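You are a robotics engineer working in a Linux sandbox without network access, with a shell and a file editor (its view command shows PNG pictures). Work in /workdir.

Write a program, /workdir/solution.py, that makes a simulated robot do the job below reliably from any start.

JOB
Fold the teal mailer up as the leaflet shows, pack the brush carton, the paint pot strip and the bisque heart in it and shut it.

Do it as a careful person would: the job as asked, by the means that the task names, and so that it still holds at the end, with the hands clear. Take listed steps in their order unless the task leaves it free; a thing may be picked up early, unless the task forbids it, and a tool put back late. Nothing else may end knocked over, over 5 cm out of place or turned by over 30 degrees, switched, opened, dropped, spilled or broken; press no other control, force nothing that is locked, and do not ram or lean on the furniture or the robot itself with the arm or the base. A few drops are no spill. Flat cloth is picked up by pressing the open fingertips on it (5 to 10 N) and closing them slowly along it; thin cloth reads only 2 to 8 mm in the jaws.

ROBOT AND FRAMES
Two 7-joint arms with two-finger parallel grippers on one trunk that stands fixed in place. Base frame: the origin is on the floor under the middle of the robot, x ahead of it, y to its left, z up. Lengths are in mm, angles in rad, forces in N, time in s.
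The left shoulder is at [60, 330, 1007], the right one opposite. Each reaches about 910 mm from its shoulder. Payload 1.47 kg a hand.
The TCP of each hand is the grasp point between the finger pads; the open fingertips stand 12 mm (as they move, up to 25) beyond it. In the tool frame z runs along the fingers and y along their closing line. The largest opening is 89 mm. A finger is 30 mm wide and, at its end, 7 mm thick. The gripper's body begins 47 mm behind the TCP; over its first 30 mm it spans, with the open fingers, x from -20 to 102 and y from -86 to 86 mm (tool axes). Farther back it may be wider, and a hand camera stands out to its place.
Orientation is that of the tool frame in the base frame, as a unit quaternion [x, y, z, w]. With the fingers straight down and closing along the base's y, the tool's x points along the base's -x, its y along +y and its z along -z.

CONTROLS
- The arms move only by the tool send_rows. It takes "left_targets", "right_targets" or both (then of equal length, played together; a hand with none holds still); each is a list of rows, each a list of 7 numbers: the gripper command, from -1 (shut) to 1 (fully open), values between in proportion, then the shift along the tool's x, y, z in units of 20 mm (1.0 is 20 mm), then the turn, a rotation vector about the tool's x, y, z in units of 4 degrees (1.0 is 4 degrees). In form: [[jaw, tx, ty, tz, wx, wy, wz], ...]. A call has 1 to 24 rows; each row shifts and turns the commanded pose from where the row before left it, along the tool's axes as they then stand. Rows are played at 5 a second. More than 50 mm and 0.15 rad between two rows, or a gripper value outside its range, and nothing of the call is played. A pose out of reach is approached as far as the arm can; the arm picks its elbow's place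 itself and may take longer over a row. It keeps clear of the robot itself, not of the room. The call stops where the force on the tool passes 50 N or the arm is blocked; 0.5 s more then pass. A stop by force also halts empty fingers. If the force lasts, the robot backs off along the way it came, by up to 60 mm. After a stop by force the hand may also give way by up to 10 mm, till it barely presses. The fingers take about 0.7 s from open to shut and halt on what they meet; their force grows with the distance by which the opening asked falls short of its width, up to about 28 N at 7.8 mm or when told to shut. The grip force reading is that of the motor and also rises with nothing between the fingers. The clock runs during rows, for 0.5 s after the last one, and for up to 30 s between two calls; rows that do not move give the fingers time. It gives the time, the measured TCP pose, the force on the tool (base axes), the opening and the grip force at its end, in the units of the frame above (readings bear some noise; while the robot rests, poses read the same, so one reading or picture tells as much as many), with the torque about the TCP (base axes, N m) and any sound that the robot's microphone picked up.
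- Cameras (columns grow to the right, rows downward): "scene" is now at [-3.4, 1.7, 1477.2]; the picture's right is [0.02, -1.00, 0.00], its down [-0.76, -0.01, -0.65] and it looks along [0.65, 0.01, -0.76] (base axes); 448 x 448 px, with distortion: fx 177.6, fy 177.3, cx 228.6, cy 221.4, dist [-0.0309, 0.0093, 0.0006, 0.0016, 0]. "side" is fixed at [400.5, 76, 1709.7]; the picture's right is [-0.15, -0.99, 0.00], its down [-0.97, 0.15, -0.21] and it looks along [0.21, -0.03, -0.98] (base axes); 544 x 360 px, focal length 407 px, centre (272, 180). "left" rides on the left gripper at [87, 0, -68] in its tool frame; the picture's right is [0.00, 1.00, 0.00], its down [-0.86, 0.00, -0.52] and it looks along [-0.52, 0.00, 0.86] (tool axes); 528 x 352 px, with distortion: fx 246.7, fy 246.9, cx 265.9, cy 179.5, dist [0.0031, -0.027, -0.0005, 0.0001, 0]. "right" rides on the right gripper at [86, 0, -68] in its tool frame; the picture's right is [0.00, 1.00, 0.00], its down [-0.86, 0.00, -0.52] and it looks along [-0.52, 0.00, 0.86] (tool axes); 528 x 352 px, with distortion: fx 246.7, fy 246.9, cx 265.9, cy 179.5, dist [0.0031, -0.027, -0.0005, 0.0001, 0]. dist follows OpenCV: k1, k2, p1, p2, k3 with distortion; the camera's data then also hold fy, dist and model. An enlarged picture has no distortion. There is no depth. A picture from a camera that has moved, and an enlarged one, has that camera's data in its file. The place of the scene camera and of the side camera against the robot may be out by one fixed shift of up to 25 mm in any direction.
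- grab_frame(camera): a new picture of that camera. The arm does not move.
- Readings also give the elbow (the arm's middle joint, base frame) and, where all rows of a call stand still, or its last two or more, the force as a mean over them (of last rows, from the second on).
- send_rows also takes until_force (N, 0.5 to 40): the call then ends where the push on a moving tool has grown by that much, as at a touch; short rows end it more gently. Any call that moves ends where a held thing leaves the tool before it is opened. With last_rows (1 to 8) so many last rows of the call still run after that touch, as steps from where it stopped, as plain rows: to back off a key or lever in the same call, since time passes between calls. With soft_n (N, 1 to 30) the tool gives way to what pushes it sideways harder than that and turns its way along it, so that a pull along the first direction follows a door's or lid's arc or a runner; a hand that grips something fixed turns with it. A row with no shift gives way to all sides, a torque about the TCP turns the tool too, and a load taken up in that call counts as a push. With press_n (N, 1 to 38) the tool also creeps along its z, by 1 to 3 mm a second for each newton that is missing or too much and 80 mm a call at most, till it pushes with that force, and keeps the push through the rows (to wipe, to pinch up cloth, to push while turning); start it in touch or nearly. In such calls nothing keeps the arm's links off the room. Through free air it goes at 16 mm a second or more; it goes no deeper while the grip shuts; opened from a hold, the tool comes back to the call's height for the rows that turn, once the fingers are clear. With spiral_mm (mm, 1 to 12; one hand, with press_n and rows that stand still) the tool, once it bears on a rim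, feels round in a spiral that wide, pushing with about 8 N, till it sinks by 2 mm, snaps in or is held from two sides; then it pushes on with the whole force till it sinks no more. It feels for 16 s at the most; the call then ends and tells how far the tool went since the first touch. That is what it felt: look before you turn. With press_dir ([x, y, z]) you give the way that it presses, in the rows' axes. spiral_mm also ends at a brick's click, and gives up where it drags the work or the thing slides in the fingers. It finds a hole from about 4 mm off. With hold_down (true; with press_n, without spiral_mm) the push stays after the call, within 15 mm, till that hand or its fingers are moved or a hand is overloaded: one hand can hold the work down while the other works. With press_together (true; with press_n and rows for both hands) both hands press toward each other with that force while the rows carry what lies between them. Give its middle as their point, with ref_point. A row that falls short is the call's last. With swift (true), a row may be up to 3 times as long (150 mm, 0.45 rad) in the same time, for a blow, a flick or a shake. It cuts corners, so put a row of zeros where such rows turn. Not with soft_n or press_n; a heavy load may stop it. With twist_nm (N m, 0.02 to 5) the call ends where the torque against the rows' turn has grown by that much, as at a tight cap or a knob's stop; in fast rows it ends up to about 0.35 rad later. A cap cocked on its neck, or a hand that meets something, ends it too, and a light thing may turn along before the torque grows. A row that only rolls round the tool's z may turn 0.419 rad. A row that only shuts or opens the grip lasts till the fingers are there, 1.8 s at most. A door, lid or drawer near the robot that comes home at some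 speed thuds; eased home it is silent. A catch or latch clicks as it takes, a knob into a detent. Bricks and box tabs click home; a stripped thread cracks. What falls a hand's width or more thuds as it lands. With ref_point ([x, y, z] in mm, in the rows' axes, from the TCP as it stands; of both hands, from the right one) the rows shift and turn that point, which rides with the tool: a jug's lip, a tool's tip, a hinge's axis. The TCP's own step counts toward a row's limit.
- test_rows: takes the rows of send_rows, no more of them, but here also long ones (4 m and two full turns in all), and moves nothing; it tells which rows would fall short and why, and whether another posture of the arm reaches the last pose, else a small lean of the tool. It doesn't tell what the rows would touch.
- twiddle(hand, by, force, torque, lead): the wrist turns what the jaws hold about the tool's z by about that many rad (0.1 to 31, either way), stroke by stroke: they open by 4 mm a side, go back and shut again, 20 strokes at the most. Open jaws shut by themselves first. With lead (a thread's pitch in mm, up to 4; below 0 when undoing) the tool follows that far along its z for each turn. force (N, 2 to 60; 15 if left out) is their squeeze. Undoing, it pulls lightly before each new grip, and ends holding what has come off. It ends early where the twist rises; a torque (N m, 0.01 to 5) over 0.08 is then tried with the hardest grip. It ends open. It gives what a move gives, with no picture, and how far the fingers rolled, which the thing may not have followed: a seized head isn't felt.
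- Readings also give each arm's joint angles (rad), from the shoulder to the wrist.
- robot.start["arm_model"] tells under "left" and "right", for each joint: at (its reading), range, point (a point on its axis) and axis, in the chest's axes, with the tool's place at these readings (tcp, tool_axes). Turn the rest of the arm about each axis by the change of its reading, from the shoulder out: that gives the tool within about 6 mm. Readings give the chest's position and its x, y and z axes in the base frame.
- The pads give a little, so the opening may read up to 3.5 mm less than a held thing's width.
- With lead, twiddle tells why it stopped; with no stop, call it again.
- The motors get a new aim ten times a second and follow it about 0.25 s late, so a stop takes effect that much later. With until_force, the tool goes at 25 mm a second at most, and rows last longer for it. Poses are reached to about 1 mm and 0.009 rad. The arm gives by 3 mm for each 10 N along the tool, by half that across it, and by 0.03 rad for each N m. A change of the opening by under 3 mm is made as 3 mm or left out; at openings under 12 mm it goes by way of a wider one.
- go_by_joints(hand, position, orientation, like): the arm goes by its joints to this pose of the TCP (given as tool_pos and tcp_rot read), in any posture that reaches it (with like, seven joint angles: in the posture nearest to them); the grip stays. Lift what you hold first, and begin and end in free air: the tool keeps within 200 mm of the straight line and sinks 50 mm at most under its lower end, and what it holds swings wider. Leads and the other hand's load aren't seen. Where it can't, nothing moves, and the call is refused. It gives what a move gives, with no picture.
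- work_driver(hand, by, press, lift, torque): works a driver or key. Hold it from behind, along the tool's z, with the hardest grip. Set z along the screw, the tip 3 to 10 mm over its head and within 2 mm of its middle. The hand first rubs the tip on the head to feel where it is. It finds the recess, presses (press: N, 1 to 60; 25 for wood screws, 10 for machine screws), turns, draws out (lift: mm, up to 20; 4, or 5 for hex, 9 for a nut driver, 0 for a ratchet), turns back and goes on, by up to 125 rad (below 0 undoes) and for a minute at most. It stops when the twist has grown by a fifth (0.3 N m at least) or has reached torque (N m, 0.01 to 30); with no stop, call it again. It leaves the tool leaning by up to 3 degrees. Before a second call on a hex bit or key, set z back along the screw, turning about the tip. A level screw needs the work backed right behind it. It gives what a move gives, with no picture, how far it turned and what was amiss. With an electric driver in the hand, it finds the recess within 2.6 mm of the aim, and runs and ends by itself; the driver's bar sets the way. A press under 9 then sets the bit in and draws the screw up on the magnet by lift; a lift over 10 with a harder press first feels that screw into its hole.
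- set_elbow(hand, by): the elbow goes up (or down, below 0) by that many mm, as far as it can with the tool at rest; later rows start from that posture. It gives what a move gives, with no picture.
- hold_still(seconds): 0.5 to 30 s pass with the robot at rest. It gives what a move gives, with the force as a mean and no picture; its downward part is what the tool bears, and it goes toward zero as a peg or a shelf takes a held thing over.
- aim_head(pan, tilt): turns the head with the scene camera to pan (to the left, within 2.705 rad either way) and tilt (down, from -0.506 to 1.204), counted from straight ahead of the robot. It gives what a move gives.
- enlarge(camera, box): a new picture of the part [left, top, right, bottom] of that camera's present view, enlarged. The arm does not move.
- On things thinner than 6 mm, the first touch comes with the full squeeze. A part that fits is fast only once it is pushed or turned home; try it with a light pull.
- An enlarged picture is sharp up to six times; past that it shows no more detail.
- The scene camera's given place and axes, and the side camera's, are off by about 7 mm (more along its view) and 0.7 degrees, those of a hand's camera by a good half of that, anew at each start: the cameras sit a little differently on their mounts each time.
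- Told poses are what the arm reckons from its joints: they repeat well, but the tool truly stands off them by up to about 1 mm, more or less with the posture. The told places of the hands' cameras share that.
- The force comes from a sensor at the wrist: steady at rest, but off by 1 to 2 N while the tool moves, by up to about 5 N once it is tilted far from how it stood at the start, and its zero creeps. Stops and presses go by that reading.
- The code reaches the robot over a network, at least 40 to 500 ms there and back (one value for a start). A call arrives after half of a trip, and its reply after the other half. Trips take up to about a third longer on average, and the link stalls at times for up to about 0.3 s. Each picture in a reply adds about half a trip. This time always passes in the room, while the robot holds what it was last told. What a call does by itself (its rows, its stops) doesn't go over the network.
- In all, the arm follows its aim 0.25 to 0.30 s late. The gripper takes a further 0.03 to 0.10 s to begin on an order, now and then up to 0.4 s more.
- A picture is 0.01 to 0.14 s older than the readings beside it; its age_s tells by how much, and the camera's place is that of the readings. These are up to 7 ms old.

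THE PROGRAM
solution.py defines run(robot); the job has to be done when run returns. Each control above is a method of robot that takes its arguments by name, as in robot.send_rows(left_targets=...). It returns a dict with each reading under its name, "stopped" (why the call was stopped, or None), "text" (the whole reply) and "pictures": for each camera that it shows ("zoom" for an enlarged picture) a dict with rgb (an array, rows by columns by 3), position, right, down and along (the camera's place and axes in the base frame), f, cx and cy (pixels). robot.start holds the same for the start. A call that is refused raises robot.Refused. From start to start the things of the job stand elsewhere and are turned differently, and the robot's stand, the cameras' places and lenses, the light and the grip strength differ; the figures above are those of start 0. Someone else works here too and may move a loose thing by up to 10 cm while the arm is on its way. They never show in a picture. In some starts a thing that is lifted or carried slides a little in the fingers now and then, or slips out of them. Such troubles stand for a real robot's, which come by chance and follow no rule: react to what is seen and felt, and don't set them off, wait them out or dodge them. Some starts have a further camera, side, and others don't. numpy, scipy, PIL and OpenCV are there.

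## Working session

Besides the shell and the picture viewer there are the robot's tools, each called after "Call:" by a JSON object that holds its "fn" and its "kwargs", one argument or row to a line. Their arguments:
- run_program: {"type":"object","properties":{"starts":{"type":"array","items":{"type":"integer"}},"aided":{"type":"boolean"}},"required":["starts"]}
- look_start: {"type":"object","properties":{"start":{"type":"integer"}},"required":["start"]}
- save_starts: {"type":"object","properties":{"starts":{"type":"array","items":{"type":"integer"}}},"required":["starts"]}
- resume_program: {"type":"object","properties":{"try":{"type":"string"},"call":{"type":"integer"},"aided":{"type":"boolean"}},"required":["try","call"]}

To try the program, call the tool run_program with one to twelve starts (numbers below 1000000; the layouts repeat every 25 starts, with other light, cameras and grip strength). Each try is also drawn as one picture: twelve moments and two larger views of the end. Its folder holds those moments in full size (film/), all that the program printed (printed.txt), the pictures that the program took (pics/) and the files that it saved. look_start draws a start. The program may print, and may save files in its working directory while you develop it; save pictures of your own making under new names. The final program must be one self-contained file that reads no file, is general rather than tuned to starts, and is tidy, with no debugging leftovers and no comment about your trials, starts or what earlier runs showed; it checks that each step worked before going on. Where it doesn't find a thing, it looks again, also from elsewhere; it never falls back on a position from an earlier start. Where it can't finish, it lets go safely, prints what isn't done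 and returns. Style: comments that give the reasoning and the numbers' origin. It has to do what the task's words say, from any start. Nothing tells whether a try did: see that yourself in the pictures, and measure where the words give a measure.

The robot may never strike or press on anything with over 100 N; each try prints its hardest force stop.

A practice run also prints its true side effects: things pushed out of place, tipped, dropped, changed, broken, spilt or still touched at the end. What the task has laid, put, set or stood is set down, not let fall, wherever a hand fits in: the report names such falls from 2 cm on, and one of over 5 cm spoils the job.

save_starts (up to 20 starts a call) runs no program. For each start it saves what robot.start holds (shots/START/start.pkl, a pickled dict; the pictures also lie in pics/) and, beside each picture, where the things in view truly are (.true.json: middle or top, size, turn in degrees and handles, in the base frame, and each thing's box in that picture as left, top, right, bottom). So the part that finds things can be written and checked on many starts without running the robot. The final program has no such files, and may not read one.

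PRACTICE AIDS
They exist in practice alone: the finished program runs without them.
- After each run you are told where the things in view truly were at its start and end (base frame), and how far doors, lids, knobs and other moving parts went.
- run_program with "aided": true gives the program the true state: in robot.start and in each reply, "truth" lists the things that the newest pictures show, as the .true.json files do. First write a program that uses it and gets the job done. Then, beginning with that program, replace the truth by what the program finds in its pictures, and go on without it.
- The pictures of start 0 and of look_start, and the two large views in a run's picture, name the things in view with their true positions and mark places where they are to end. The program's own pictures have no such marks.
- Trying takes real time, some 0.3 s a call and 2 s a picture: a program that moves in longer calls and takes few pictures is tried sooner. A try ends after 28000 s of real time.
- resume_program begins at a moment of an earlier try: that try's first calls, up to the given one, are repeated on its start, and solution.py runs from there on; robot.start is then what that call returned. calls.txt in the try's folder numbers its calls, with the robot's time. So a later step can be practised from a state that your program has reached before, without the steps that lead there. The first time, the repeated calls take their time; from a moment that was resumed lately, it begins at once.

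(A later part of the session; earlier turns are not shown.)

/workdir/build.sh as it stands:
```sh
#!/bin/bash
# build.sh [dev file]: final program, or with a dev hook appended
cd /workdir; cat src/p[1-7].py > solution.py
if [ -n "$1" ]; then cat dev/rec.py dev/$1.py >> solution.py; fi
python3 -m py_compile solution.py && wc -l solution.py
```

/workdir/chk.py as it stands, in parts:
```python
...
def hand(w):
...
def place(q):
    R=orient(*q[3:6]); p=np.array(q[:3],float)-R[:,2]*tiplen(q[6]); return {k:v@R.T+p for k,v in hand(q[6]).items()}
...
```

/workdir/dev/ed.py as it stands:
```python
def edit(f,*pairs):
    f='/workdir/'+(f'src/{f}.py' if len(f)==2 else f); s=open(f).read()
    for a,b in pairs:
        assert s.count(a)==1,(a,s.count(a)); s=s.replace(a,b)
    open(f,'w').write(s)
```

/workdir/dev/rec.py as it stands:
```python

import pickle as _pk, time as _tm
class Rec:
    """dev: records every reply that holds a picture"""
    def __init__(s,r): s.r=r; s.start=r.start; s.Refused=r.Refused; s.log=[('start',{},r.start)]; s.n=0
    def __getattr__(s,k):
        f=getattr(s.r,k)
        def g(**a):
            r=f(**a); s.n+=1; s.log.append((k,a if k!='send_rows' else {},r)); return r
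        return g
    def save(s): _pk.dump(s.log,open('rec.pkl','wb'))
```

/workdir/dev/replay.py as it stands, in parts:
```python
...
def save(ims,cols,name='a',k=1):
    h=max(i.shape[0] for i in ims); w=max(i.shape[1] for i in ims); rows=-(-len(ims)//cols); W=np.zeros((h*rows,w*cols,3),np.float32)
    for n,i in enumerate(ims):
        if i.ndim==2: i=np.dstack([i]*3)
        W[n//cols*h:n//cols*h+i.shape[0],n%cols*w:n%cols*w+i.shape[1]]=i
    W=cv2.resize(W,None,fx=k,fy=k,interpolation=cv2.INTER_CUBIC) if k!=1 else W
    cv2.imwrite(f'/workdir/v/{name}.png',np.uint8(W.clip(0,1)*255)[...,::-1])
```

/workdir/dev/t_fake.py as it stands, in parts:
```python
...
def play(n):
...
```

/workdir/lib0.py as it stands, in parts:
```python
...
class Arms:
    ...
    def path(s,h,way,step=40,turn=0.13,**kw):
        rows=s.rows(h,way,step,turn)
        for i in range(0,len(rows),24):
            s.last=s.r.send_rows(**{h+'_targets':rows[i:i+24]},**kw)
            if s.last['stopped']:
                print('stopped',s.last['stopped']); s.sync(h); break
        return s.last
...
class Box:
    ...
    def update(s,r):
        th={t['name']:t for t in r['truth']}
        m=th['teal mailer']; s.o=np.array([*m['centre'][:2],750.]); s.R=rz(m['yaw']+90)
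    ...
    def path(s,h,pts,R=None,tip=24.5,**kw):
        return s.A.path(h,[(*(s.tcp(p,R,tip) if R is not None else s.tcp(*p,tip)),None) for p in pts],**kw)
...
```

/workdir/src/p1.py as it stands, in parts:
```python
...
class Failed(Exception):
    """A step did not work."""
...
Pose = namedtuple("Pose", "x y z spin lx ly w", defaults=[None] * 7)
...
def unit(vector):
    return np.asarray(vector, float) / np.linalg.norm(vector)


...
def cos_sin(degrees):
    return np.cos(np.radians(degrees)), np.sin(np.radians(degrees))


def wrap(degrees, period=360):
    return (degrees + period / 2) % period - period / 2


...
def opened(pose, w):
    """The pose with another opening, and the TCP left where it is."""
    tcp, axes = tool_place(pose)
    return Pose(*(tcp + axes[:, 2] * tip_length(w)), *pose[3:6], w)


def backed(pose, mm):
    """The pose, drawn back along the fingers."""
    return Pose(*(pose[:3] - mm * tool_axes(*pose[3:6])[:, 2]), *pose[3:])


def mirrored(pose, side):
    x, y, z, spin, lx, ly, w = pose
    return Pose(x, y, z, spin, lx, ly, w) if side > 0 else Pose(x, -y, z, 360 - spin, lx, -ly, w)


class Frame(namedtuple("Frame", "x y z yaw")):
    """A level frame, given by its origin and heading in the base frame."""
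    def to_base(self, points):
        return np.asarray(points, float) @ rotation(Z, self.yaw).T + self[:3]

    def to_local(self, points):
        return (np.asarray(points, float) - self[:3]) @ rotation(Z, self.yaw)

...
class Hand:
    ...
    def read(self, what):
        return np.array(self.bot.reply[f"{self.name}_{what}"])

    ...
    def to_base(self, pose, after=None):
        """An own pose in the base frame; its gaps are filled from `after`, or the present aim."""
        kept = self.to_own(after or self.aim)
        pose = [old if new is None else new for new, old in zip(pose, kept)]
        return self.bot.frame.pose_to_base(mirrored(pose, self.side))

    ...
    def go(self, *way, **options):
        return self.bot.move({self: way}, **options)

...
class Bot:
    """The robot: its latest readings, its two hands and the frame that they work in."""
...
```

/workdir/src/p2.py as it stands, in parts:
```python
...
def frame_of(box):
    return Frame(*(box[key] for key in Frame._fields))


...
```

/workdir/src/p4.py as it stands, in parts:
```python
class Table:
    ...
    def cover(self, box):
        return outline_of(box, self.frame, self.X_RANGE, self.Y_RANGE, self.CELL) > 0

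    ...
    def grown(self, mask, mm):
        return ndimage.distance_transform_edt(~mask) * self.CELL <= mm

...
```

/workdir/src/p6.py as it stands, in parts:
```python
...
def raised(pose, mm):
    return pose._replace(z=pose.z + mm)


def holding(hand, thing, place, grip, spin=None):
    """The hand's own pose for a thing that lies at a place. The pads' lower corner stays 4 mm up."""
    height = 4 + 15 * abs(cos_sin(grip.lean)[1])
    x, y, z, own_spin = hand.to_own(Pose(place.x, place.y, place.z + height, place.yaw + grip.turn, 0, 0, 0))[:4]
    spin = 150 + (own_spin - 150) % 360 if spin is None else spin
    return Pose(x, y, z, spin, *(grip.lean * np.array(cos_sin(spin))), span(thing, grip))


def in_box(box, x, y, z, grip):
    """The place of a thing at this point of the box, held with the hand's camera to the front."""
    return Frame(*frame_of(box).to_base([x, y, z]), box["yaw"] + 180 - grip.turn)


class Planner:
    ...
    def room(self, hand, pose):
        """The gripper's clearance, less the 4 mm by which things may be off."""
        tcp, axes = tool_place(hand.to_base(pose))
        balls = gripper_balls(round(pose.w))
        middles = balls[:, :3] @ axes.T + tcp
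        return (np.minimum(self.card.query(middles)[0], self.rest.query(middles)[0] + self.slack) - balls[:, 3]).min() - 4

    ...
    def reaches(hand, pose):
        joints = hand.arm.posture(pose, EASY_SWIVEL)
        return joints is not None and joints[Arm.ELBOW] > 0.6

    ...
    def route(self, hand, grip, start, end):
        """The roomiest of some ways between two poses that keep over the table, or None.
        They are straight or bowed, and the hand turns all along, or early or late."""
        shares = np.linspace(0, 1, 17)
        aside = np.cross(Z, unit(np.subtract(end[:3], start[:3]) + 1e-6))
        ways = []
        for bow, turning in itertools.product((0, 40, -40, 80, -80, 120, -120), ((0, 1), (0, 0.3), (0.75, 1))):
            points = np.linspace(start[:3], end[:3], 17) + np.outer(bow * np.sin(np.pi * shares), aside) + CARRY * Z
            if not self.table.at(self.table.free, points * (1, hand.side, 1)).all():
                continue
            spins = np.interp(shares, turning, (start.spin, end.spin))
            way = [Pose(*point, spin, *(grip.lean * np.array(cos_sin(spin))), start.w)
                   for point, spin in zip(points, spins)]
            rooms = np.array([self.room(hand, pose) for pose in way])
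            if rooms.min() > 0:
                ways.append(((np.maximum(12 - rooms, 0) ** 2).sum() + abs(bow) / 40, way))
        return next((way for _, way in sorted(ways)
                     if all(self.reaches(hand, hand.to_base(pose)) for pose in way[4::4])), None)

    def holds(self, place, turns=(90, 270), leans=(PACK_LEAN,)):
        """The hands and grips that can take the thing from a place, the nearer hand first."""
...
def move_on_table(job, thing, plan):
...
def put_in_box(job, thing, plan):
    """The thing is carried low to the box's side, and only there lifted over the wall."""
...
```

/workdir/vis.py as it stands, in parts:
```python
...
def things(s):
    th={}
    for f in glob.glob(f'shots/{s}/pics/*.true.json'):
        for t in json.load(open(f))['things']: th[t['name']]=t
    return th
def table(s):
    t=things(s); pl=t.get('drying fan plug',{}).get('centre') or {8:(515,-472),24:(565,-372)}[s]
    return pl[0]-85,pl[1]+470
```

```bash
cd /workdir; export OMP_NUM_THREADS=1 OPENBLAS_NUM_THREADS=1; for sw in 20 0; do sed -i -E "s/left.steer\([0-9-]+, Pose\(-80, 25, 120/left.steer($sw, Pose(-80, 25, 120/" src/p7.py; (timeout 200 python3 dev/t_fake.py 0 1 3 > /tmp/f1.txt &) ; timeout 200 python3 dev/t_fake.py 12 19 7 > /tmp/f2.txt; sleep 1; echo SW $sw; cat /tmp/f1.txt /tmp/f2.txt | grep -oE "^[0-9]+ E[0-9]+|shut_lid[^|]*" | tr '\n' ' '; echo; done
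```

```text
SW 20
0 E480 1 E430 shut_lid:128 l:J7=0.09 3 E430 shut_lid:94 l:SWING=-42 12 E430 shut_lid:137 l:SWING=-115 19 E480 shut_lid:128 l:J7=0.13 7 E480 
SW 0
0 E480 1 E430 3 E430 shut_lid:94 l:NOPOSTURE=0 12 E430 19 E480 7 E480 
```

```bash
cd /workdir; export OMP_NUM_THREADS=1 OPENBLAS_NUM_THREADS=1; cat > /tmp/t2.py <<'E'
import sys,signal,traceback
sys.argv=['x']
exec(open('/workdir/dev/t_fake.py').read())
def h(sig,f):
    print('|'.join(f'{x.name}:{x.lineno}' for x in traceback.extract_stack(f)[3:12]),file=sys.stderr)
signal.signal(signal.SIGALRM,h); signal.setitimer(signal.ITIMER_REAL,5,8)
play(18)
E
timeout 70 python3 /tmp/t2.py 2>&1 | cut -c1-260; python3 - <<'E'
import sys; sys.path.insert(0,'/workdir')
from vis import things,table
for n in (18,2):
  T=things(n); print(table(n)); 
  for k in ('teal mailer','brush carton','paint pot strip','bisque heart'): print(k,T[k]['centre'],T[k]['yaw'])
E
```

```text
Traceback (most recent call last):
  File "<string>", line 39, in play
  File "p7", line 190, in run
  File "p7", line 177, in achieve
  File "p5", line 291, in set_front_wall
  File "p1", line 246, in go
  File "p1", line 371, in move
  File "p1", line 401, in play
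  File "p1", line 348, in call
  File "<string>", line 80, in send_rows
  File "<string>", line 57, in step
  File "/tmp/t2.py", line 5, in h
    print('|'.join(f'{x.name}:{x.lineno}' for x in traceback.extract_stack(f)[3:12]),file=sys.stderr)
    ~~~~~^^^^^^^^^^^^^^^^^^^^^^^^^^^^^^^^^^^^^^^^^^^^^^^^^^^^^^^^^^^^^^^^^^^^^^^^^^^^^^^^^^^^^^^^^^^^
TypeError: play.<locals>.<lambda>() got an unexpected keyword argument 'file'
18 E430.0 yc-52.0 t=180 cpu=5 strip:l90/-12>(366,268) 
      
(430.0, -52.0)
teal mailer [592.0, -118.0, 751.0] -110.0
brush carton [717.0, -356.0, 758.0] 10.0
paint pot strip [689.0, 220.0, 758.0] -102.0
bisque heart [622.0, -328.0, 758.0] -72.0
(480.0, 98.0)
teal mailer [592.0, 64.0, 751.0] -75.0
brush carton [790.0, -256.0, 758.0] -161.0
paint pot strip [741.0, 358.0, 758.0] 46.0
bisque heart [547.0, -150.0, 758.0] 60.0
```

View /workdir/v/lay.png

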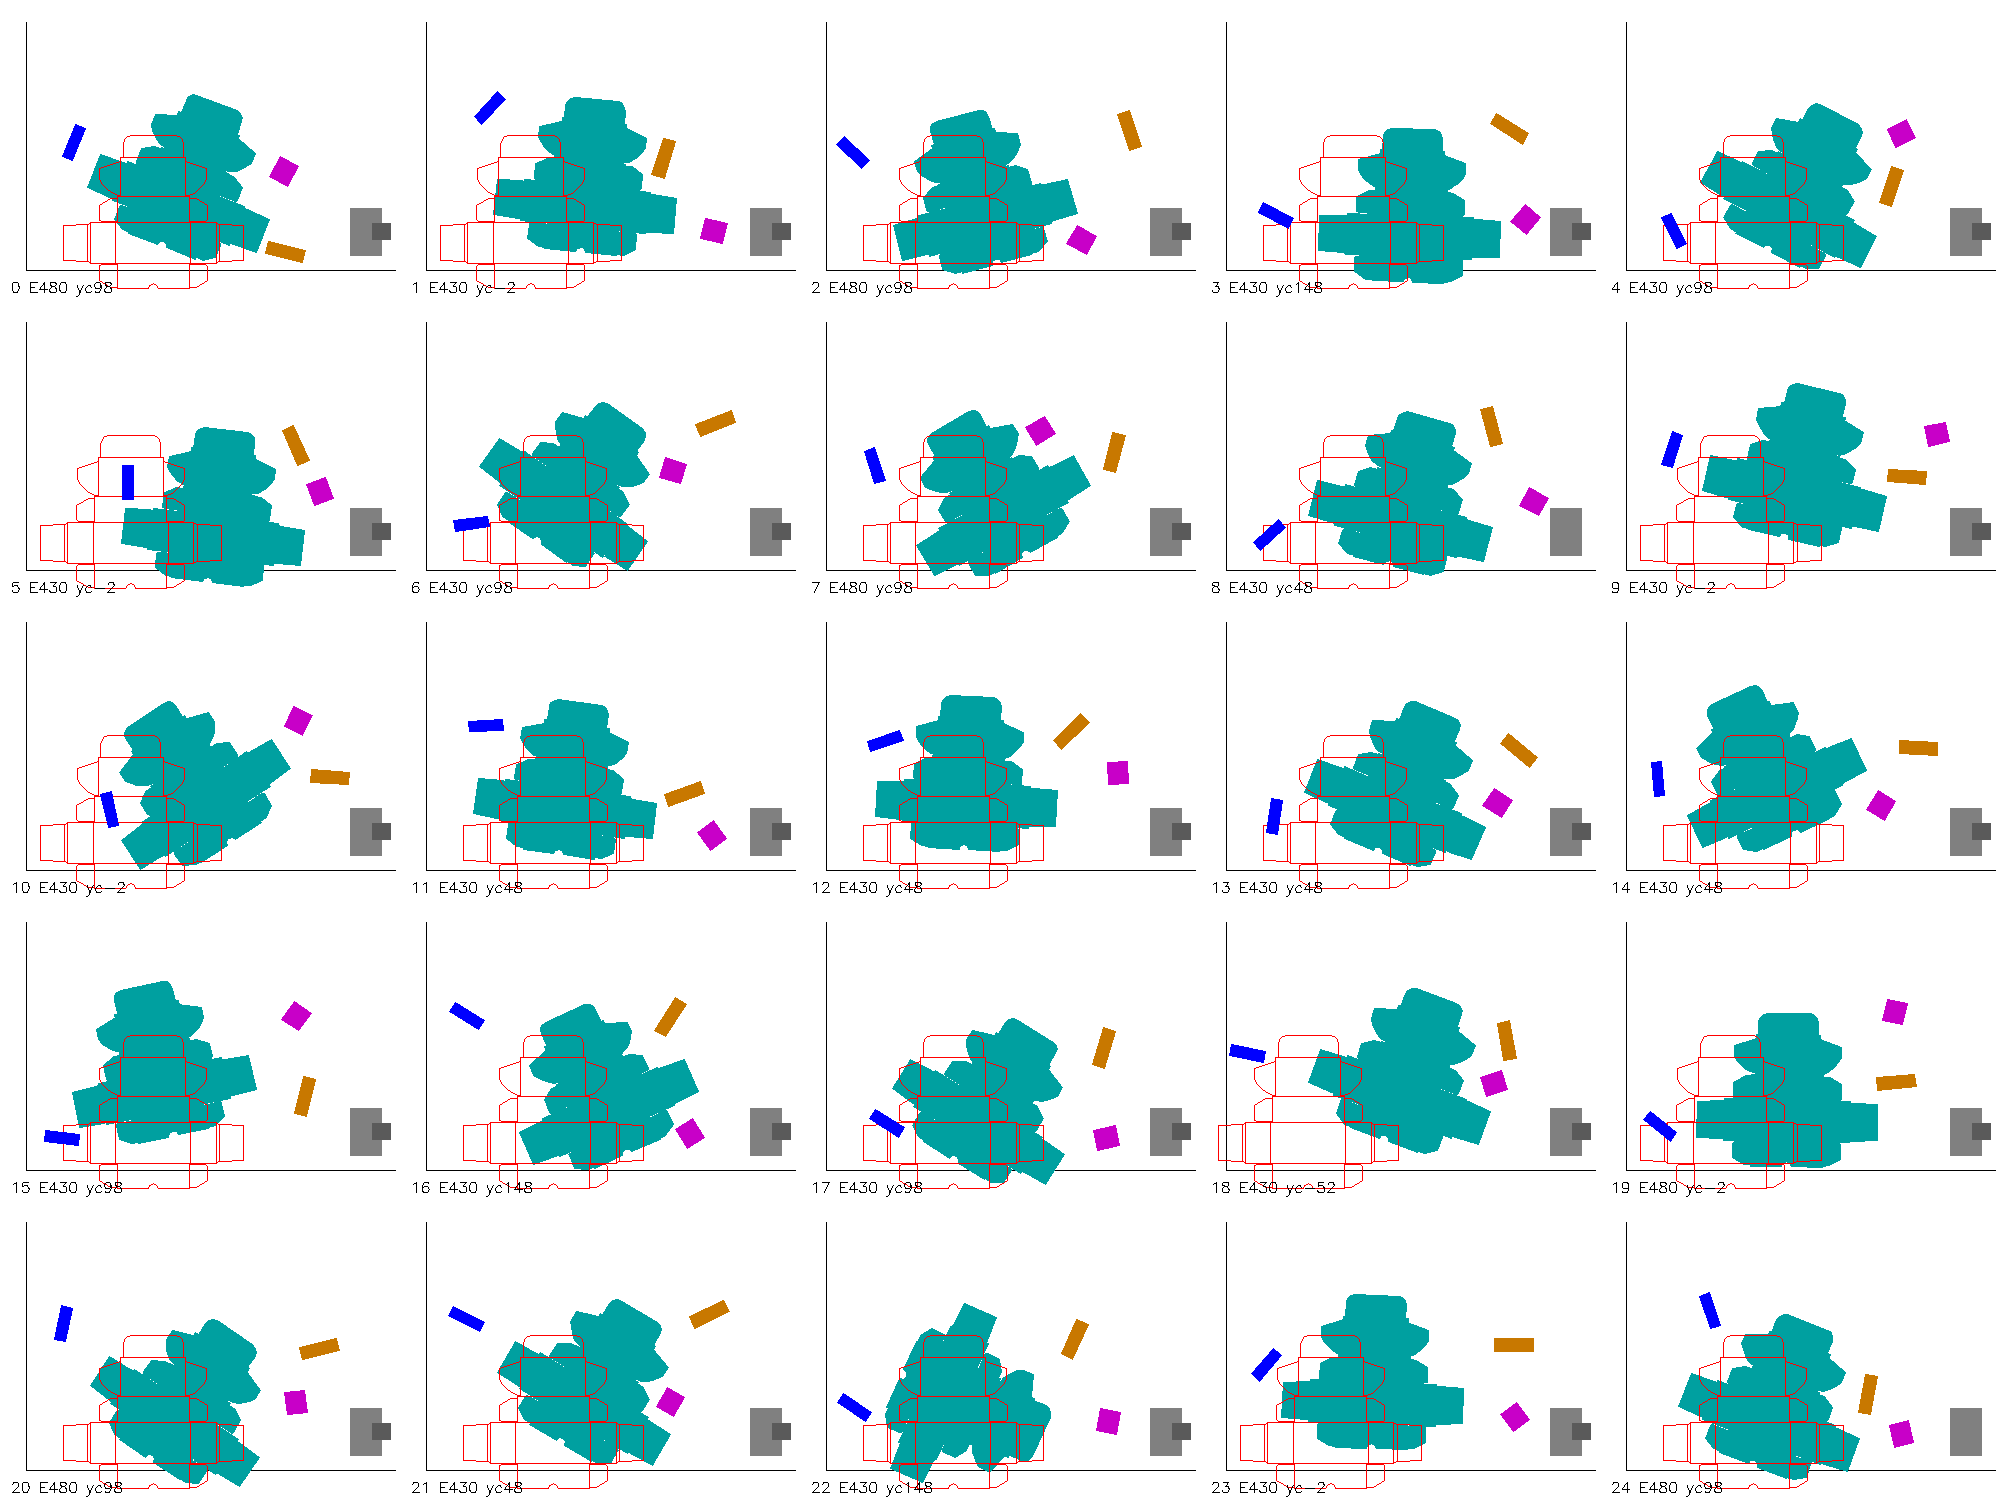

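```bash
cd /workdir; export OMP_NUM_THREADS=1 OPENBLAS_NUM_THREADS=1; sed -i "s/    print('|'.join(\(.*\)),file=sys.stderr)/    sys.stderr.write('|'.join(\1)+'\\\\n')/" /tmp/t2.py; timeout 60 python3 /tmp/t2.py 2>&1 | cut -c1-260
```

```text
achieve:177|fold_front_ear:369|come_low:360|bring_box:337|rest:69|steer:278|jump:251|call:348|go_by_joints:88
achieve:177|pack:321|first:65|to_table:137|to_box:120|holds:113|can_hold:85|<genexpr>:85|reaches:79
achieve:177|pack:321|first:65|to_table:137|to_box:125|route:100|room:75|_reshape_dispatcher:206
achieve:177|pack:321|first:65|to_table:137|to_box:125|route:100|room:75|_reshape_dispatcher:206
achieve:177|pack:321|first:65|to_table:138|route:100|room:72|to_base:227|pose_to_base:119|<lambda>:1
achieve:177|pack:321|first:65|to_table:137|to_box:125|route:100|room:75|_reshape_dispatcher:206
achieve:177|pack:321|first:65|to_table:137|to_box:125|route:100|room:72|to_base:225|to_own:221
```

```bash
cd /workdir; export OMP_NUM_THREADS=1 OPENBLAS_NUM_THREADS=1; TRACE=lr timeout 200 python3 dev/t_fake.py 2 > /tmp/f1.txt; grep -E "^(fetch|put_|withdraw|look_in|set_down)" /tmp/f1.txt | cut -c1-110 | sed -n '28,62p'
```

```text
fetch:187              r [-0.4   0.76  0.88  1.08 -0.56  1.32  0.01] jump [ 740. -262. 1023.]
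fetch:188              r [-0.36  1.02  0.75  1.18 -0.69  0.98  0.07] sw 36 [ 775. -261.  830.]
fetch:202              r [-0.33  1.08  0.73  1.14 -0.71  0.95  0.07] sw 36 [ 781. -259.  801.]
fetch:203              r [-0.31  1.13  0.72  1.11 -0.73  0.93  0.07] sw 36 [ 785. -258.  782.]
fetch:208              r [-0.31  1.13  0.72  1.11 -0.73  0.93  0.07] sw 36 [ 785. -258.  782.]
fetch:212              r [-0.32  1.09  0.73  1.11 -0.71  0.97  0.06] sw 36 [ 785. -258.  808.]
fetch:213              r [-0.07  0.6   0.72  1.92 -0.79  0.72  1.13] sw 22 [551. -24. 808.]
put_down:220           r [-0.05  0.63  0.69  1.91 -0.83  0.69  1.15] sw 22 [551. -24. 791.]
set_down:301           r [-0.04  0.65  0.68  1.91 -0.84  0.68  1.16] sw 22 [551. -24. 783.]
put_down:222           r [-0.09  0.56  0.76  1.91 -0.74  0.76  1.09] sw 22 [551. -24. 832.]
withdraw:176           r [-0.22  0.32  0.96  1.66 -0.44  1.15  0.84] sw 17 [ 551.  -24. 1024.]
fetch:186              r [-2.47  0.59  2.19  2.19 -0.13  1.39 -1.72] jump [ 400. -438. 1023.]
fetch:187              l [ 0.2   0.73  0.9   1.08 -0.67  1.73 -0.63] jump [ 544.  -18. 1012.]
fetch:188              l [ 0.19  0.94  0.81  1.31 -0.79  1.36 -0.5 ] sw 36 [556. -37. 819.]
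fetch:202              l [ 0.17  0.97  0.79  1.35 -0.82  1.3  -0.48] sw 36 [556. -31. 790.]
fetch:203              l [ 0.17  0.99  0.78  1.37 -0.83  1.26 -0.47] sw 36 [556. -27. 771.]
fetch:208              l [ 0.17  0.99  0.78  1.37 -0.83  1.26 -0.47] sw 36 [556. -27. 771.]
fetch:212              l [ 0.16  0.95  0.8   1.36 -0.81  1.3  -0.48] sw 36 [556. -27. 797.]
fetch:213              l [-0.14  0.87  0.97  1.72 -1.08  1.03 -1.48] sw 39 [562.   1. 797.]
fetch:213              l [-0.24  0.89  1.03  1.79 -1.13  0.95 -1.85] sw 42 [562.   4. 797.]
put_in_box:290         l [-0.28  0.82  1.11  1.78 -1.05  1.02 -1.9 ] sw 41 [562.   4. 844.]
put_in_box:291         l [-0.78  0.7   1.23  2.06 -1.03  0.87 -2.13] sw 38 [573. 164. 844.]
put_down:220           l [-0.68  0.79  1.08  2.06 -1.17  0.78 -2.04] sw 39 [573. 164. 783.]
set_down:301           l [-0.66  0.8   1.06  2.06 -1.19  0.77 -2.02] sw 39 [573. 164. 776.]
put_down:222           l [-0.74  0.72  1.18  2.06 -1.07  0.84 -2.1 ] sw 38 [573. 164. 824.]
look_in_box:274        l [-0.77  0.73  1.21  1.97 -1.01  0.9  -2.21] sw 39 [602. 184. 852.]
look_in_box:280        l [-1.75  0.36  1.82  2.03 -0.43  1.02 -1.33] sw 24 [ 562.  364. 1012.]
fetch:186              r [-2.47  0.59  2.19  2.19 -0.13  1.39 -1.72] jump [ 400. -438. 1023.]
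fetch:187              l [-0.51  0.77  0.87  1.08 -0.64  1.32 -2.72] jump [ 748.  358. 1012.]
fetch:188              l [-0.45  1.04  0.74  1.15 -0.79  1.   -2.65] sw 36 [782. 358. 823.]
fetch:202              l [-0.43  1.1   0.72  1.11 -0.8   0.97 -2.65] sw 36 [788. 359. 793.]
fetch:203              l [-0.41  1.15  0.7   1.07 -0.81  0.95 -2.65] sw 36 [793. 359. 774.]
fetch:208              l [-0.41  1.15  0.7   1.07 -0.81  0.95 -2.65] sw 36 [793. 359. 774.]
fetch:212              l [-0.42  1.11  0.72  1.07 -0.8   0.99 -2.66] sw 36 [793. 359. 800.]
fetch:213              l [-0.95  0.43  0.92  2.29 -0.81  0.5  -2.38] sw 19 [553. 335. 800.]
```

```bash
cd /workdir; grep -E "^(fetch|put_|withdraw|look_in|set_down)" /tmp/f1.txt | cut -c1-110 | sed -n '1,12p;63,80p'
```

```text
fetch:186              r [-2.47  0.59  2.19  2.19 -0.13  1.39 -1.72] jump [ 400. -438. 1023.]
fetch:187              l [-0.54  0.79  0.84  1.02 -0.44  1.36  2.51] jump [ 738.  360. 1012.]
fetch:188              l [-0.63  0.91  0.77  1.41 -0.54  0.91  2.55] sw 33 [731. 368. 823.]
fetch:202              l [-0.6   0.97  0.74  1.39 -0.56  0.87  2.56] sw 34 [735. 363. 793.]
fetch:203              l [-0.58  1.01  0.72  1.38 -0.58  0.84  2.57] sw 34 [738. 360. 774.]
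fetch:208              l [-0.58  1.01  0.72  1.38 -0.58  0.84  2.57] sw 34 [738. 360. 774.]
fetch:212              l [-0.59  0.97  0.74  1.38 -0.56  0.88  2.56] sw 34 [738. 360. 800.]
fetch:213              l [-0.02  1.43  0.07  0.5  -0.13  1.73 -0.32] sw 4 [752. 357. 800.]
fetch:213              l [-0.32  0.86  0.4   1.38 -0.47  0.77 -2.74] sw 17 [755. 358. 800.]
fetch:213              l [-0.26  1.02  0.39  1.1  -0.45  0.89 -2.79] sw 19 [793. 359. 800.]
put_down:220           l [-0.26  1.04  0.38  1.1  -0.46  0.87 -2.78] sw 19 [793. 359. 783.]
set_down:301           l [-0.25  1.05  0.38  1.1  -0.46  0.85 -2.78] sw 19 [793. 359. 776.]
put_down:220           l [-0.9   0.47  0.85  2.28 -0.88  0.47 -2.33] sw 20 [553. 335. 783.]
set_down:301           l [-0.88  0.49  0.83  2.28 -0.9   0.46 -2.31] sw 20 [553. 335. 776.]
put_down:222           l [-1.03  0.38  1.02  2.3  -0.71  0.53 -2.45] sw 18 [553. 335. 824.]
withdraw:176           l [-1.91  0.26  2.01  2.07 -0.35  1.   -2.72] sw 16 [ 553.  335. 1013.]
fetch:186              r [-2.47  0.59  2.19  2.19 -0.13  1.39 -1.72] jump [ 400. -438. 1023.]
fetch:187              l [-1.63  0.53  1.86  2.04 -0.66  1.13 -2.5 ] jump [ 553.  335. 1012.]
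fetch:188              l [-1.24  0.53  1.24  2.3  -0.95  0.65 -2.29] sw 29 [542. 334. 823.]
fetch:202              l [-1.12  0.58  1.1   2.28 -1.05  0.61 -2.23] sw 29 [548. 335. 793.]
fetch:203              l [-1.06  0.63  1.02  2.25 -1.11  0.59 -2.18] sw 30 [553. 335. 774.]
fetch:208              l [-1.06  0.63  1.02  2.25 -1.11  0.59 -2.18] sw 30 [553. 335. 774.]
fetch:212              l [-1.13  0.58  1.12  2.26 -1.02  0.62 -2.25] sw 30 [553. 335. 800.]
fetch:213              l [-1.12  0.64  1.13  2.23 -1.04  0.64 -2.41] sw 33 [561. 324. 800.]
put_in_box:290         l [-1.25  0.57  1.3   2.23 -0.9   0.72 -2.51] sw 32 [561. 324. 847.]
put_in_box:291         l [-0.65  0.7   1.1   1.93 -0.95  0.86 -2.22] sw 36 [608. 164. 847.]
put_down:220           l [-0.57  0.79  0.97  1.93 -1.08  0.77 -2.13] sw 36 [608. 164. 786.]
set_down:301           l [-0.56  0.8   0.96  1.93 -1.09  0.76 -2.12] sw 36 [608. 164. 779.]
put_down:222           l [-0.62  0.73  1.06  1.93 -0.99  0.83 -2.19] sw 36 [608. 164. 827.]
look_in_box:274        l [-0.73  0.66  1.13  1.98 -0.93  0.85 -2.25] sw 35 [602. 184. 852.]
```

```bash
cd /workdir; python3 - <<'E'
import sys; sys.path.insert(0,'/workdir/dev')
from ed import edit
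edit('p6',
("""OVER_WALL = 73  # likewise, 13 mm over the box's walls
""","""OVER_WALL = 73  # likewise, 13 mm over the box's walls
OVER_LID = 150  # the last resort, where no way leads round the box; the gripper then clears the open lid
"""),
("""        self.slack = 0

    def first(self, *makers):
        \"\"\"The first plan that one of the makers comes up with, without slack if it can.\"\"\"
        for self.slack, make in itertools.product((0, SLACK), makers):
""","""        self.slack, self.height = 0, CARRY

    def first(self, *makers):
        \"\"\"The first plan that one of the makers comes up with; without slack, and low, if it can.\"\"\"
        for (self.slack, self.height), make in itertools.product(
                ((0, CARRY), (SLACK, CARRY), (SLACK, OVER_LID)), makers):
"""),
("""            points = np.linspace(start[:3], end[:3], 17) + np.outer(bow * np.sin(np.pi * shares), aside) + CARRY * Z
            if not self.table.at(self.table.free, points * (1, hand.side, 1)).all():
                continue
            spins = np.interp(shares, turning, (start.spin, end.spin))
            way = [Pose(*point, spin, *(grip.lean * np.array(cos_sin(spin))), start.w)
                   for point, spin in zip(points, spins)]
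            rooms = np.array([self.room(hand, pose) for pose in way])
            if rooms.min() > 0:
                ways.append(((np.maximum(12 - rooms, 0) ** 2).sum() + abs(bow) / 40, way))
        return next((way for _, way in sorted(ways)
                     if all(self.reaches(hand, hand.to_base(pose)) for pose in way[4::4])), None)
""","""            points = line + np.outer(bow * np.sin(np.pi * shares), aside)
            if not self.table.at(self.table.free, points * (1, hand.side, 1)).all():
                continue
            spins = np.interp(shares, turning, (start.spin, end.spin))
            way = list(map(Pose._make, np.c_[points, spins, grip.lean * np.transpose(cos_sin(spins)), [start.w] * 17]))
            rooms = np.array(list(itertools.takewhile(lambda mm: mm > 0, (self.room(hand, pose) for pose in way))))
            if len(rooms) == len(way):
                ways.append(((np.maximum(12 - rooms, 0) ** 2).sum() + abs(bow) / 40, way))
        return next((way for _, way in sorted(ways)
                     if all(self.reaches(hand, hand.to_base(pose)) for pose in way)), None)
"""),
("""        aside = np.cross(Z, unit(np.subtract(end[:3], start[:3]) + 1e-6))
""","""        line = np.linspace(start[:3], end[:3], 17) + self.height * Z
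        aside = np.cross(Z, unit(line[-1] - line[0] + 1e-6))
"""),
("""        holds = list(self.holds(place, (0, 180, 90, 270), (0, -12, 12, -24, 24)))
""","""        holds, suits = list(self.holds(place, (0, 180, 90, 270), (0, -12, 12, -24, 24))), cache(suits)
"""),
("""                goal = Frame(*spot, mirrored(Pose(0, 0, 0, spin, 0, 0, 0), hand.side).spin - grip.turn)
""","""                goal = Frame(*spot, wrap(mirrored(Pose(0, 0, 0, spin, 0, 0, 0), hand.side).spin - grip.turn))
"""),
("""    hand.go(raised(hand.pose, CARRY), step=12)
""","""    hand.go(raised(hand.pose, plan.way[0].z - holding(hand, thing, place, plan.grip).z), step=12)
"""),
("""        slot = in_box(job.box, x, 0, z, grip)
        hand.go(raised(hand.pose, OVER_WALL - CARRY), step=20)
        hand.go(raised(opened(holding(hand, thing, slot, grip), hand.aim.w), OVER_WALL - z), step=20)
""","""        slot = in_box(job.box, x, 0, z, grip)
        over = raised(opened(holding(hand, thing, slot, grip), hand.aim.w), OVER_WALL - z)
        hand.go(Pose(z=over.z), over, step=20)
"""),
("""    plan = planner.first(partial(planner.to_box, place))
    if plan:
        put_in_box(job, thing, plan)
        return
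    box = frame_of(job.box)
    near = box.to_base([-25, 180 * np.sign(box.to_local(place[:3])[1]), 0])
    spots = planner.spots(job.table.grown(job.table.cover(job.box), 30), near)
    plan = planner.first(partial(planner.to_table, place, spots, planner.to_box))
    if not plan:
        raise Failed(f"there is no way to get the {thing.name} to the box")
    move_on_table(job, thing, plan)
""","""    box = frame_of(job.box)
    near = box.to_base([-25, 180 * np.sign(box.to_local(place[:3])[1]), 0])
    spots = planner.spots(job.table.grown(job.table.cover(job.box), 30), near)
    plan = planner.first(partial(planner.to_box, place), partial(planner.to_table, place, spots, planner.to_box))
    if not plan:
        raise Failed(f"there is no way to get the {thing.name} to the box")
    plan.action(job, thing, plan)
"""),
("""# How a thing is moved: by which hand and grip, through which poses, and where it lies at the end.
Plan = namedtuple("Plan", "hand grip way goal")""","""# How a thing is moved: by which routine, hand and grip, through which poses, and to which place.
Plan = namedtuple("Plan", "action hand grip way goal")"""),
("""                if way:
                    return Plan(hand, grip, way, goal)
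        return None

    def to_table""","""                if way:
                    return Plan(put_in_box, hand, grip, way, goal)
        return None

    def to_table"""),
("""                        return Plan(hand, grip, way, goal)""","""                        return Plan(move_on_table, hand, grip, way, goal)"""),
)
E
export OMP_NUM_THREADS=1 OPENBLAS_NUM_THREADS=1; (TO=400 python3 dev/t_fake.py 2 10 14 16 20 22 24 5 > /tmp/f1.txt 2>&1 &) ; TO=300 python3 dev/t_fake.py 18 2>&1 | tail -22 | cut -c1-600; sleep 20; cat /tmp/f1.txt | cut -c1-500
```

```text
18 E430.0 yc-52.0 t=684 cpu=36 strip:l90/-12>(366,268) carton:r90/12>box strip:l270/12>box heart:r0/12>box 
      come_low:363 r:NEAR=268 | fold_side_wall:422 r:NEAR=266 | fold_side_wall:424 r:NEAR=261 | fold_side_wall:425 r:NEAR=254 | fold_side_wall:427 r:NEAR=264 | fetch:215 l:J7=0.03
2 E480.0 yc98.0 t=741 cpu=15 strip:l270/-12>(316,262) heart:r0/0>(52,-266) carton:r180/-12>(76,-122) carton:l90/12>box strip:l90/12>(76,238) strip:l90/12>box heart:r0/12>box 
      fetch:189 l:J7=0.16 | fetch:190 l:J7=0.16
10 E430.0 yc-2.0 t=687 cpu=12 strip:l0/-12>(342,242) carton:r270/12>box strip:l0/-12>(126,266) strip:l270/12>box heart:r0/12>box 
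      drag_by_notches:149 l:J7=0.15 | drag_by_notches:151 l:J7=0.18 | come_low:363 r:NEAR=268 | fold_side_wall:422 r:NEAR=266 | fold_side_wall:424 r:NEAR=261 | fold_side_wall:425 r:NEAR=254 | fold_side_wall:427 r:NEAR=264 | fetch:215 l:BOX=12
14 E430.0 yc48.0 t=698 cpu=12 strip:l0/0>(342,264) carton:r90/12>box strip:l0/0>(126,240) strip:l90/12>box heart:r0/12>box 
      fold_side_wall:425 r:NEAR=268 | fetch:215 r:ITEMbi=11
16 E430.0 yc148.0 t=698 cpu=11 heart:r0/0>(78,-292) carton:r180/24>(126,-124) carton:l270/12>box strip:l270/12>box heart:r0/12>box 
      lift_front_wall:270 l:J7=0.19 | fetch:215 l:BOX=1 | look_in_box:276 r:J4straight=0.63 | shut_lid:94 l:NOPOSTURE=0
```

```bash
cd /workdir; python3 - <<'E'
s=open('/workdir/src/p6.py').read()
a=s.index("        shares = np.linspace(0, 1, 17)"); b=s.index("        return next((way for _, way in sorted(ways)")
s=s[:a]+'''        first, last = np.array([start[:3], end[:3]]) + self.height * Z
        aside = np.cross(Z, unit(last - first + 1e-6))
        ways = []
        for bow, turning in itertools.product((0, 40, -40, 80, -80, 120, -120), ((0, 1), (0, 0.3), (0.75, 1))):
            shares = np.union1d(np.linspace(0, 1, 17), np.linspace(*turning, int(abs(end.spin - start.spin) / 15)))
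            points = first + np.outer(shares, last - first) + np.outer(bow * np.sin(np.pi * shares), aside)
            if not self.table.at(self.table.free, points * (1, hand.side, 1)).all():
                continue
            spins = np.interp(shares, turning, (start.spin, end.spin))
            way = [Pose(*point, spin, *lean, start.w)
                   for point, spin, lean in zip(points, spins, grip.lean * np.transpose(cos_sin(spins)))]
            rooms = np.array(list(itertools.takewhile(lambda mm: mm > 0, (self.room(hand, pose) for pose in way))))
            if len(rooms) == len(way):
                ways.append(((np.maximum(12 - rooms, 0) ** 2).mean() + abs(bow) / 700, way))
'''+s[b:]
open('/workdir/src/p6.py','w').write(s)
E
cat /tmp/f1.txt | tail -8 | cut -c1-400
cat > dev/watch.py <<'E'


# ---- dev hook: print fit against truth
TRUTH={}
TN={'front':'front wall','back':'back wall','lid':'lid','flap':'tuck flap'}
for _s in('left','right'): TN.update({f'{_s} front ear':f'{_s} front ear',f'{_s} back ear':f'{_s} back ear',f'{_s} wall':f'{_s} outer wall',f'{_s} top':f'{_s} wall top',f'{_s} inner':f'{_s} inner wall',f'{_s} wing':f'{_s} lid wing'})
SH=lambda n:''.join(w[0] for w in n.split())+('g' if 'wing' in n else '') if ' ' in n else {'front':'F','back':'B','lid':'L','flap':'T'}[n]
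def tell(job,misf=None):
    rec=job.bot.robot; T={}
    for k,a,r in rec.log[-4:]:
        if k in('grab_frame','enlarge'): T.update({t['name']:t for t in r.get('truth',[])})
    b=job.box; out=f"    [{rec.n} t={job.bot.reply['time']:.0f}] ({b['x']:.0f},{b['y']:.0f},{b['yaw']:.1f})"
    if 'teal mailer' in T:
        m=T['teal mailer']; e=frame_of(b).to_local([*m['centre'][:2],0]); out+=f" err({-e[0]:.1f},{-e[1]:.1f},{wrap(b['yaw']-m['yaw']-90):.1f})"
    for n in TN:
        t=T.get('teal mailer '+TN[n]); v=t and t.get('now')
        if abs(b[n])>7 or (v is not None and abs(v)>7): out+=f" {SH(n)}={b[n]:.0f}"+(f"/{v:.0f}" if v is not None else '')
    print(out,'mf',misf,flush=True)
_MF=[]
_misfit=misfit
def misfit(box,views):
    v=_misfit(box,views); _MF.append(round(float(v),2)); return v
_look=Job.look
def look(job,expected=()):
    rec=job.bot.robot; rec.log.append(('look',dict(box=dict(job.box),expected=dict(expected),mounts={k:v.copy() for k,v in job.eyes.mounts.items()},table=job.table if not hasattr(rec,'tab') else None,who=__import__('sys')._getframe(1).f_code.co_name),{})); rec.tab=1
    if rec.log[-1][1]['table'] is not None: rec.log[-1][1]['table']=dict(vars(job.table),frame=tuple(job.table.frame))
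    _MF.clear(); t=_tm.process_time(); _look(job,expected); tell(job,(_MF,round(_tm.process_time()-t,1)))
Job.look=look
_survey=Job.survey
def survey(job):
    _survey(job); tell(job,_MF); t=job.table; print('    table',round(t.z,1),round(t.front),round(t.left),round(t.right),{k.name[:5]:np.round([v.x,v.y,v.yaw]).tolist() for k,v in job.places.items()})
Job.survey=survey
_fetch=fetch
def fetch(job,thing,plan):
    print(f'    [{job.bot.robot.n}] fetch',thing.name,plan.hand.name,plan.grip,plan.action.__name__,np.round(plan.goal).tolist(),'z',round(plan.way[0].z)); return _fetch(job,thing,plan)
_play=Bot.play
def play(bot,hands,legs,step,turn,options):
    stop,left=_play(bot,hands,legs,step,turn,options)
    if stop and 'as was asked' not in stop: print(f'    [{bot.robot.n}] STOP',stop[:200])
    return stop,left
Bot.play=play
_run=run
def run(robot):
    robot=Rec(robot)
    try: _run(robot)
    finally: robot.save()
E
./build.sh watch; export OMP_NUM_THREADS=1 OPENBLAS_NUM_THREADS=1; (TO=400 python3 dev/t_fake.py 24 5 > /tmp/f1.txt 2>&1 &) ; TO=300 python3 dev/t_fake.py 16 2>&1 | tail -22 | cut -c1-600; sleep 12; cat /tmp/f1.txt | cut -c1-500
```

```text
16 E430.0 yc148.0 t=698 cpu=11 heart:r0/0>(78,-292) carton:r180/24>(126,-124) carton:l270/12>box strip:l270/12>box heart:r0/12>box 
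      lift_front_wall:270 l:J7=0.19 | fetch:215 l:BOX=1 | look_in_box:276 r:J4straight=0.63 | shut_lid:94 l:NOPOSTURE=0
20 E480.0 yc98.0 t=697 cpu=14 carton:r0/0>(76,-122) carton:r270/12>box strip:l0/-12>(76,238) strip:l270/12>box heart:r180/12>box 
      
22 E430.0 yc148.0 t=698 cpu=14 strip:l0/0>(342,236) carton:r270/12>box strip:l270/12>box heart:r270/12>box 
      drag_by_pressing:174 r:J7=0.08 | drag_by_pressing:176 r:J7=0.08 | drag_by_pressing:177 r:J7=0.10 | lift_front_wall:270 l:J7=0.19 | fetch:189 l:J7=0.16 | fetch:190 l:J7=0.16 | fetch:215 l:J7=0.20 | look_in_box:276 r:J4straight=0.63 | shut_lid:94 l:NOPOSTURE=0
24 E480 yc98 t=669 cpu=12 carton:r90/12>box strip:l0/24>(76,262) strip:l90/12>box heart:r270/12>box 
      fetch:215 r:BOX=12 l:BOX=1 | fetch:190 l:BOX=2 | fetch:204 l:BOX=6 | fetch:205 l:BOX=8
2005 solution.py
16 E430.0 yc148.0 t=718 cpu=20 heart:r0/0>(78,-292) carton:r180/24>(126,-124) carton:l270/12>box strip:l0/0>(126,236) strip:l270/12>box heart:r0/12>box 
      lift_front_wall:270 l:J7=0.19 | look_in_box:277 r:J4straight=0.63 | shut_lid:94 l:NOPOSTURE=0
24 E480 yc98 t=657 cpu=22 carton:r90/12>box strip:l0/24>(244,262) strip:l270/12>box heart:r270/12>box 
      fetch:216 r:BOX=12 | fetch:191 l:BOX=2 l:J7=0.18 | fetch:205 l:BOX=6 | fetch:206 l:BOX=8 | fetch:190 l:J7=0.18

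      come_low:363 r:NEAR=268 | fold_side_wall:422 r:NEAR=266 | fold_side_wall:424 r:NEAR=261 | fold_side_wall:425 r:NEAR=254 | fold_side_wall:427 r:NEAR=264 | fetch:215 r:LEAF=-7
```

```bash
cd /workdir; python3 - <<'E'
import sys; sys.path.insert(0,'/workdir/dev')
from ed import edit
edit('p6',("""        return (self.room(hand, wide) > 0
                and all""","""        return (all(self.room(hand, part) > 0 for part in (wide, backed(wide, 50), raised(wide, 50), raised(wide, 110)))
                and all"""))
E
./build.sh watch; export OMP_NUM_THREADS=1 OPENBLAS_NUM_THREADS=1; TO=300 python3 dev/t_fake.py 24 2>&1 | tail -22 | cut -c1-600
```

```text
2005 solution.py
24 E480 yc98 t=470 cpu=12 carton:r90/12>box   starting over, as there is no way to get the paint pot strip to the box   starting over, as there is no way to get the paint pot strip to the box   starting over, as there is no way to get the paint pot strip to the box   starting over, as there is no way to get the paint pot strip to the box   starting over, as there is no way to get the paint pot strip to the box   starting over, as there is no way to get the paint pot strip to the box   starting over, as there is no way to get the paint pot strip to the box Not done: pack the paint pot strip; pa
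      fetch:216 r:BOX=12
```

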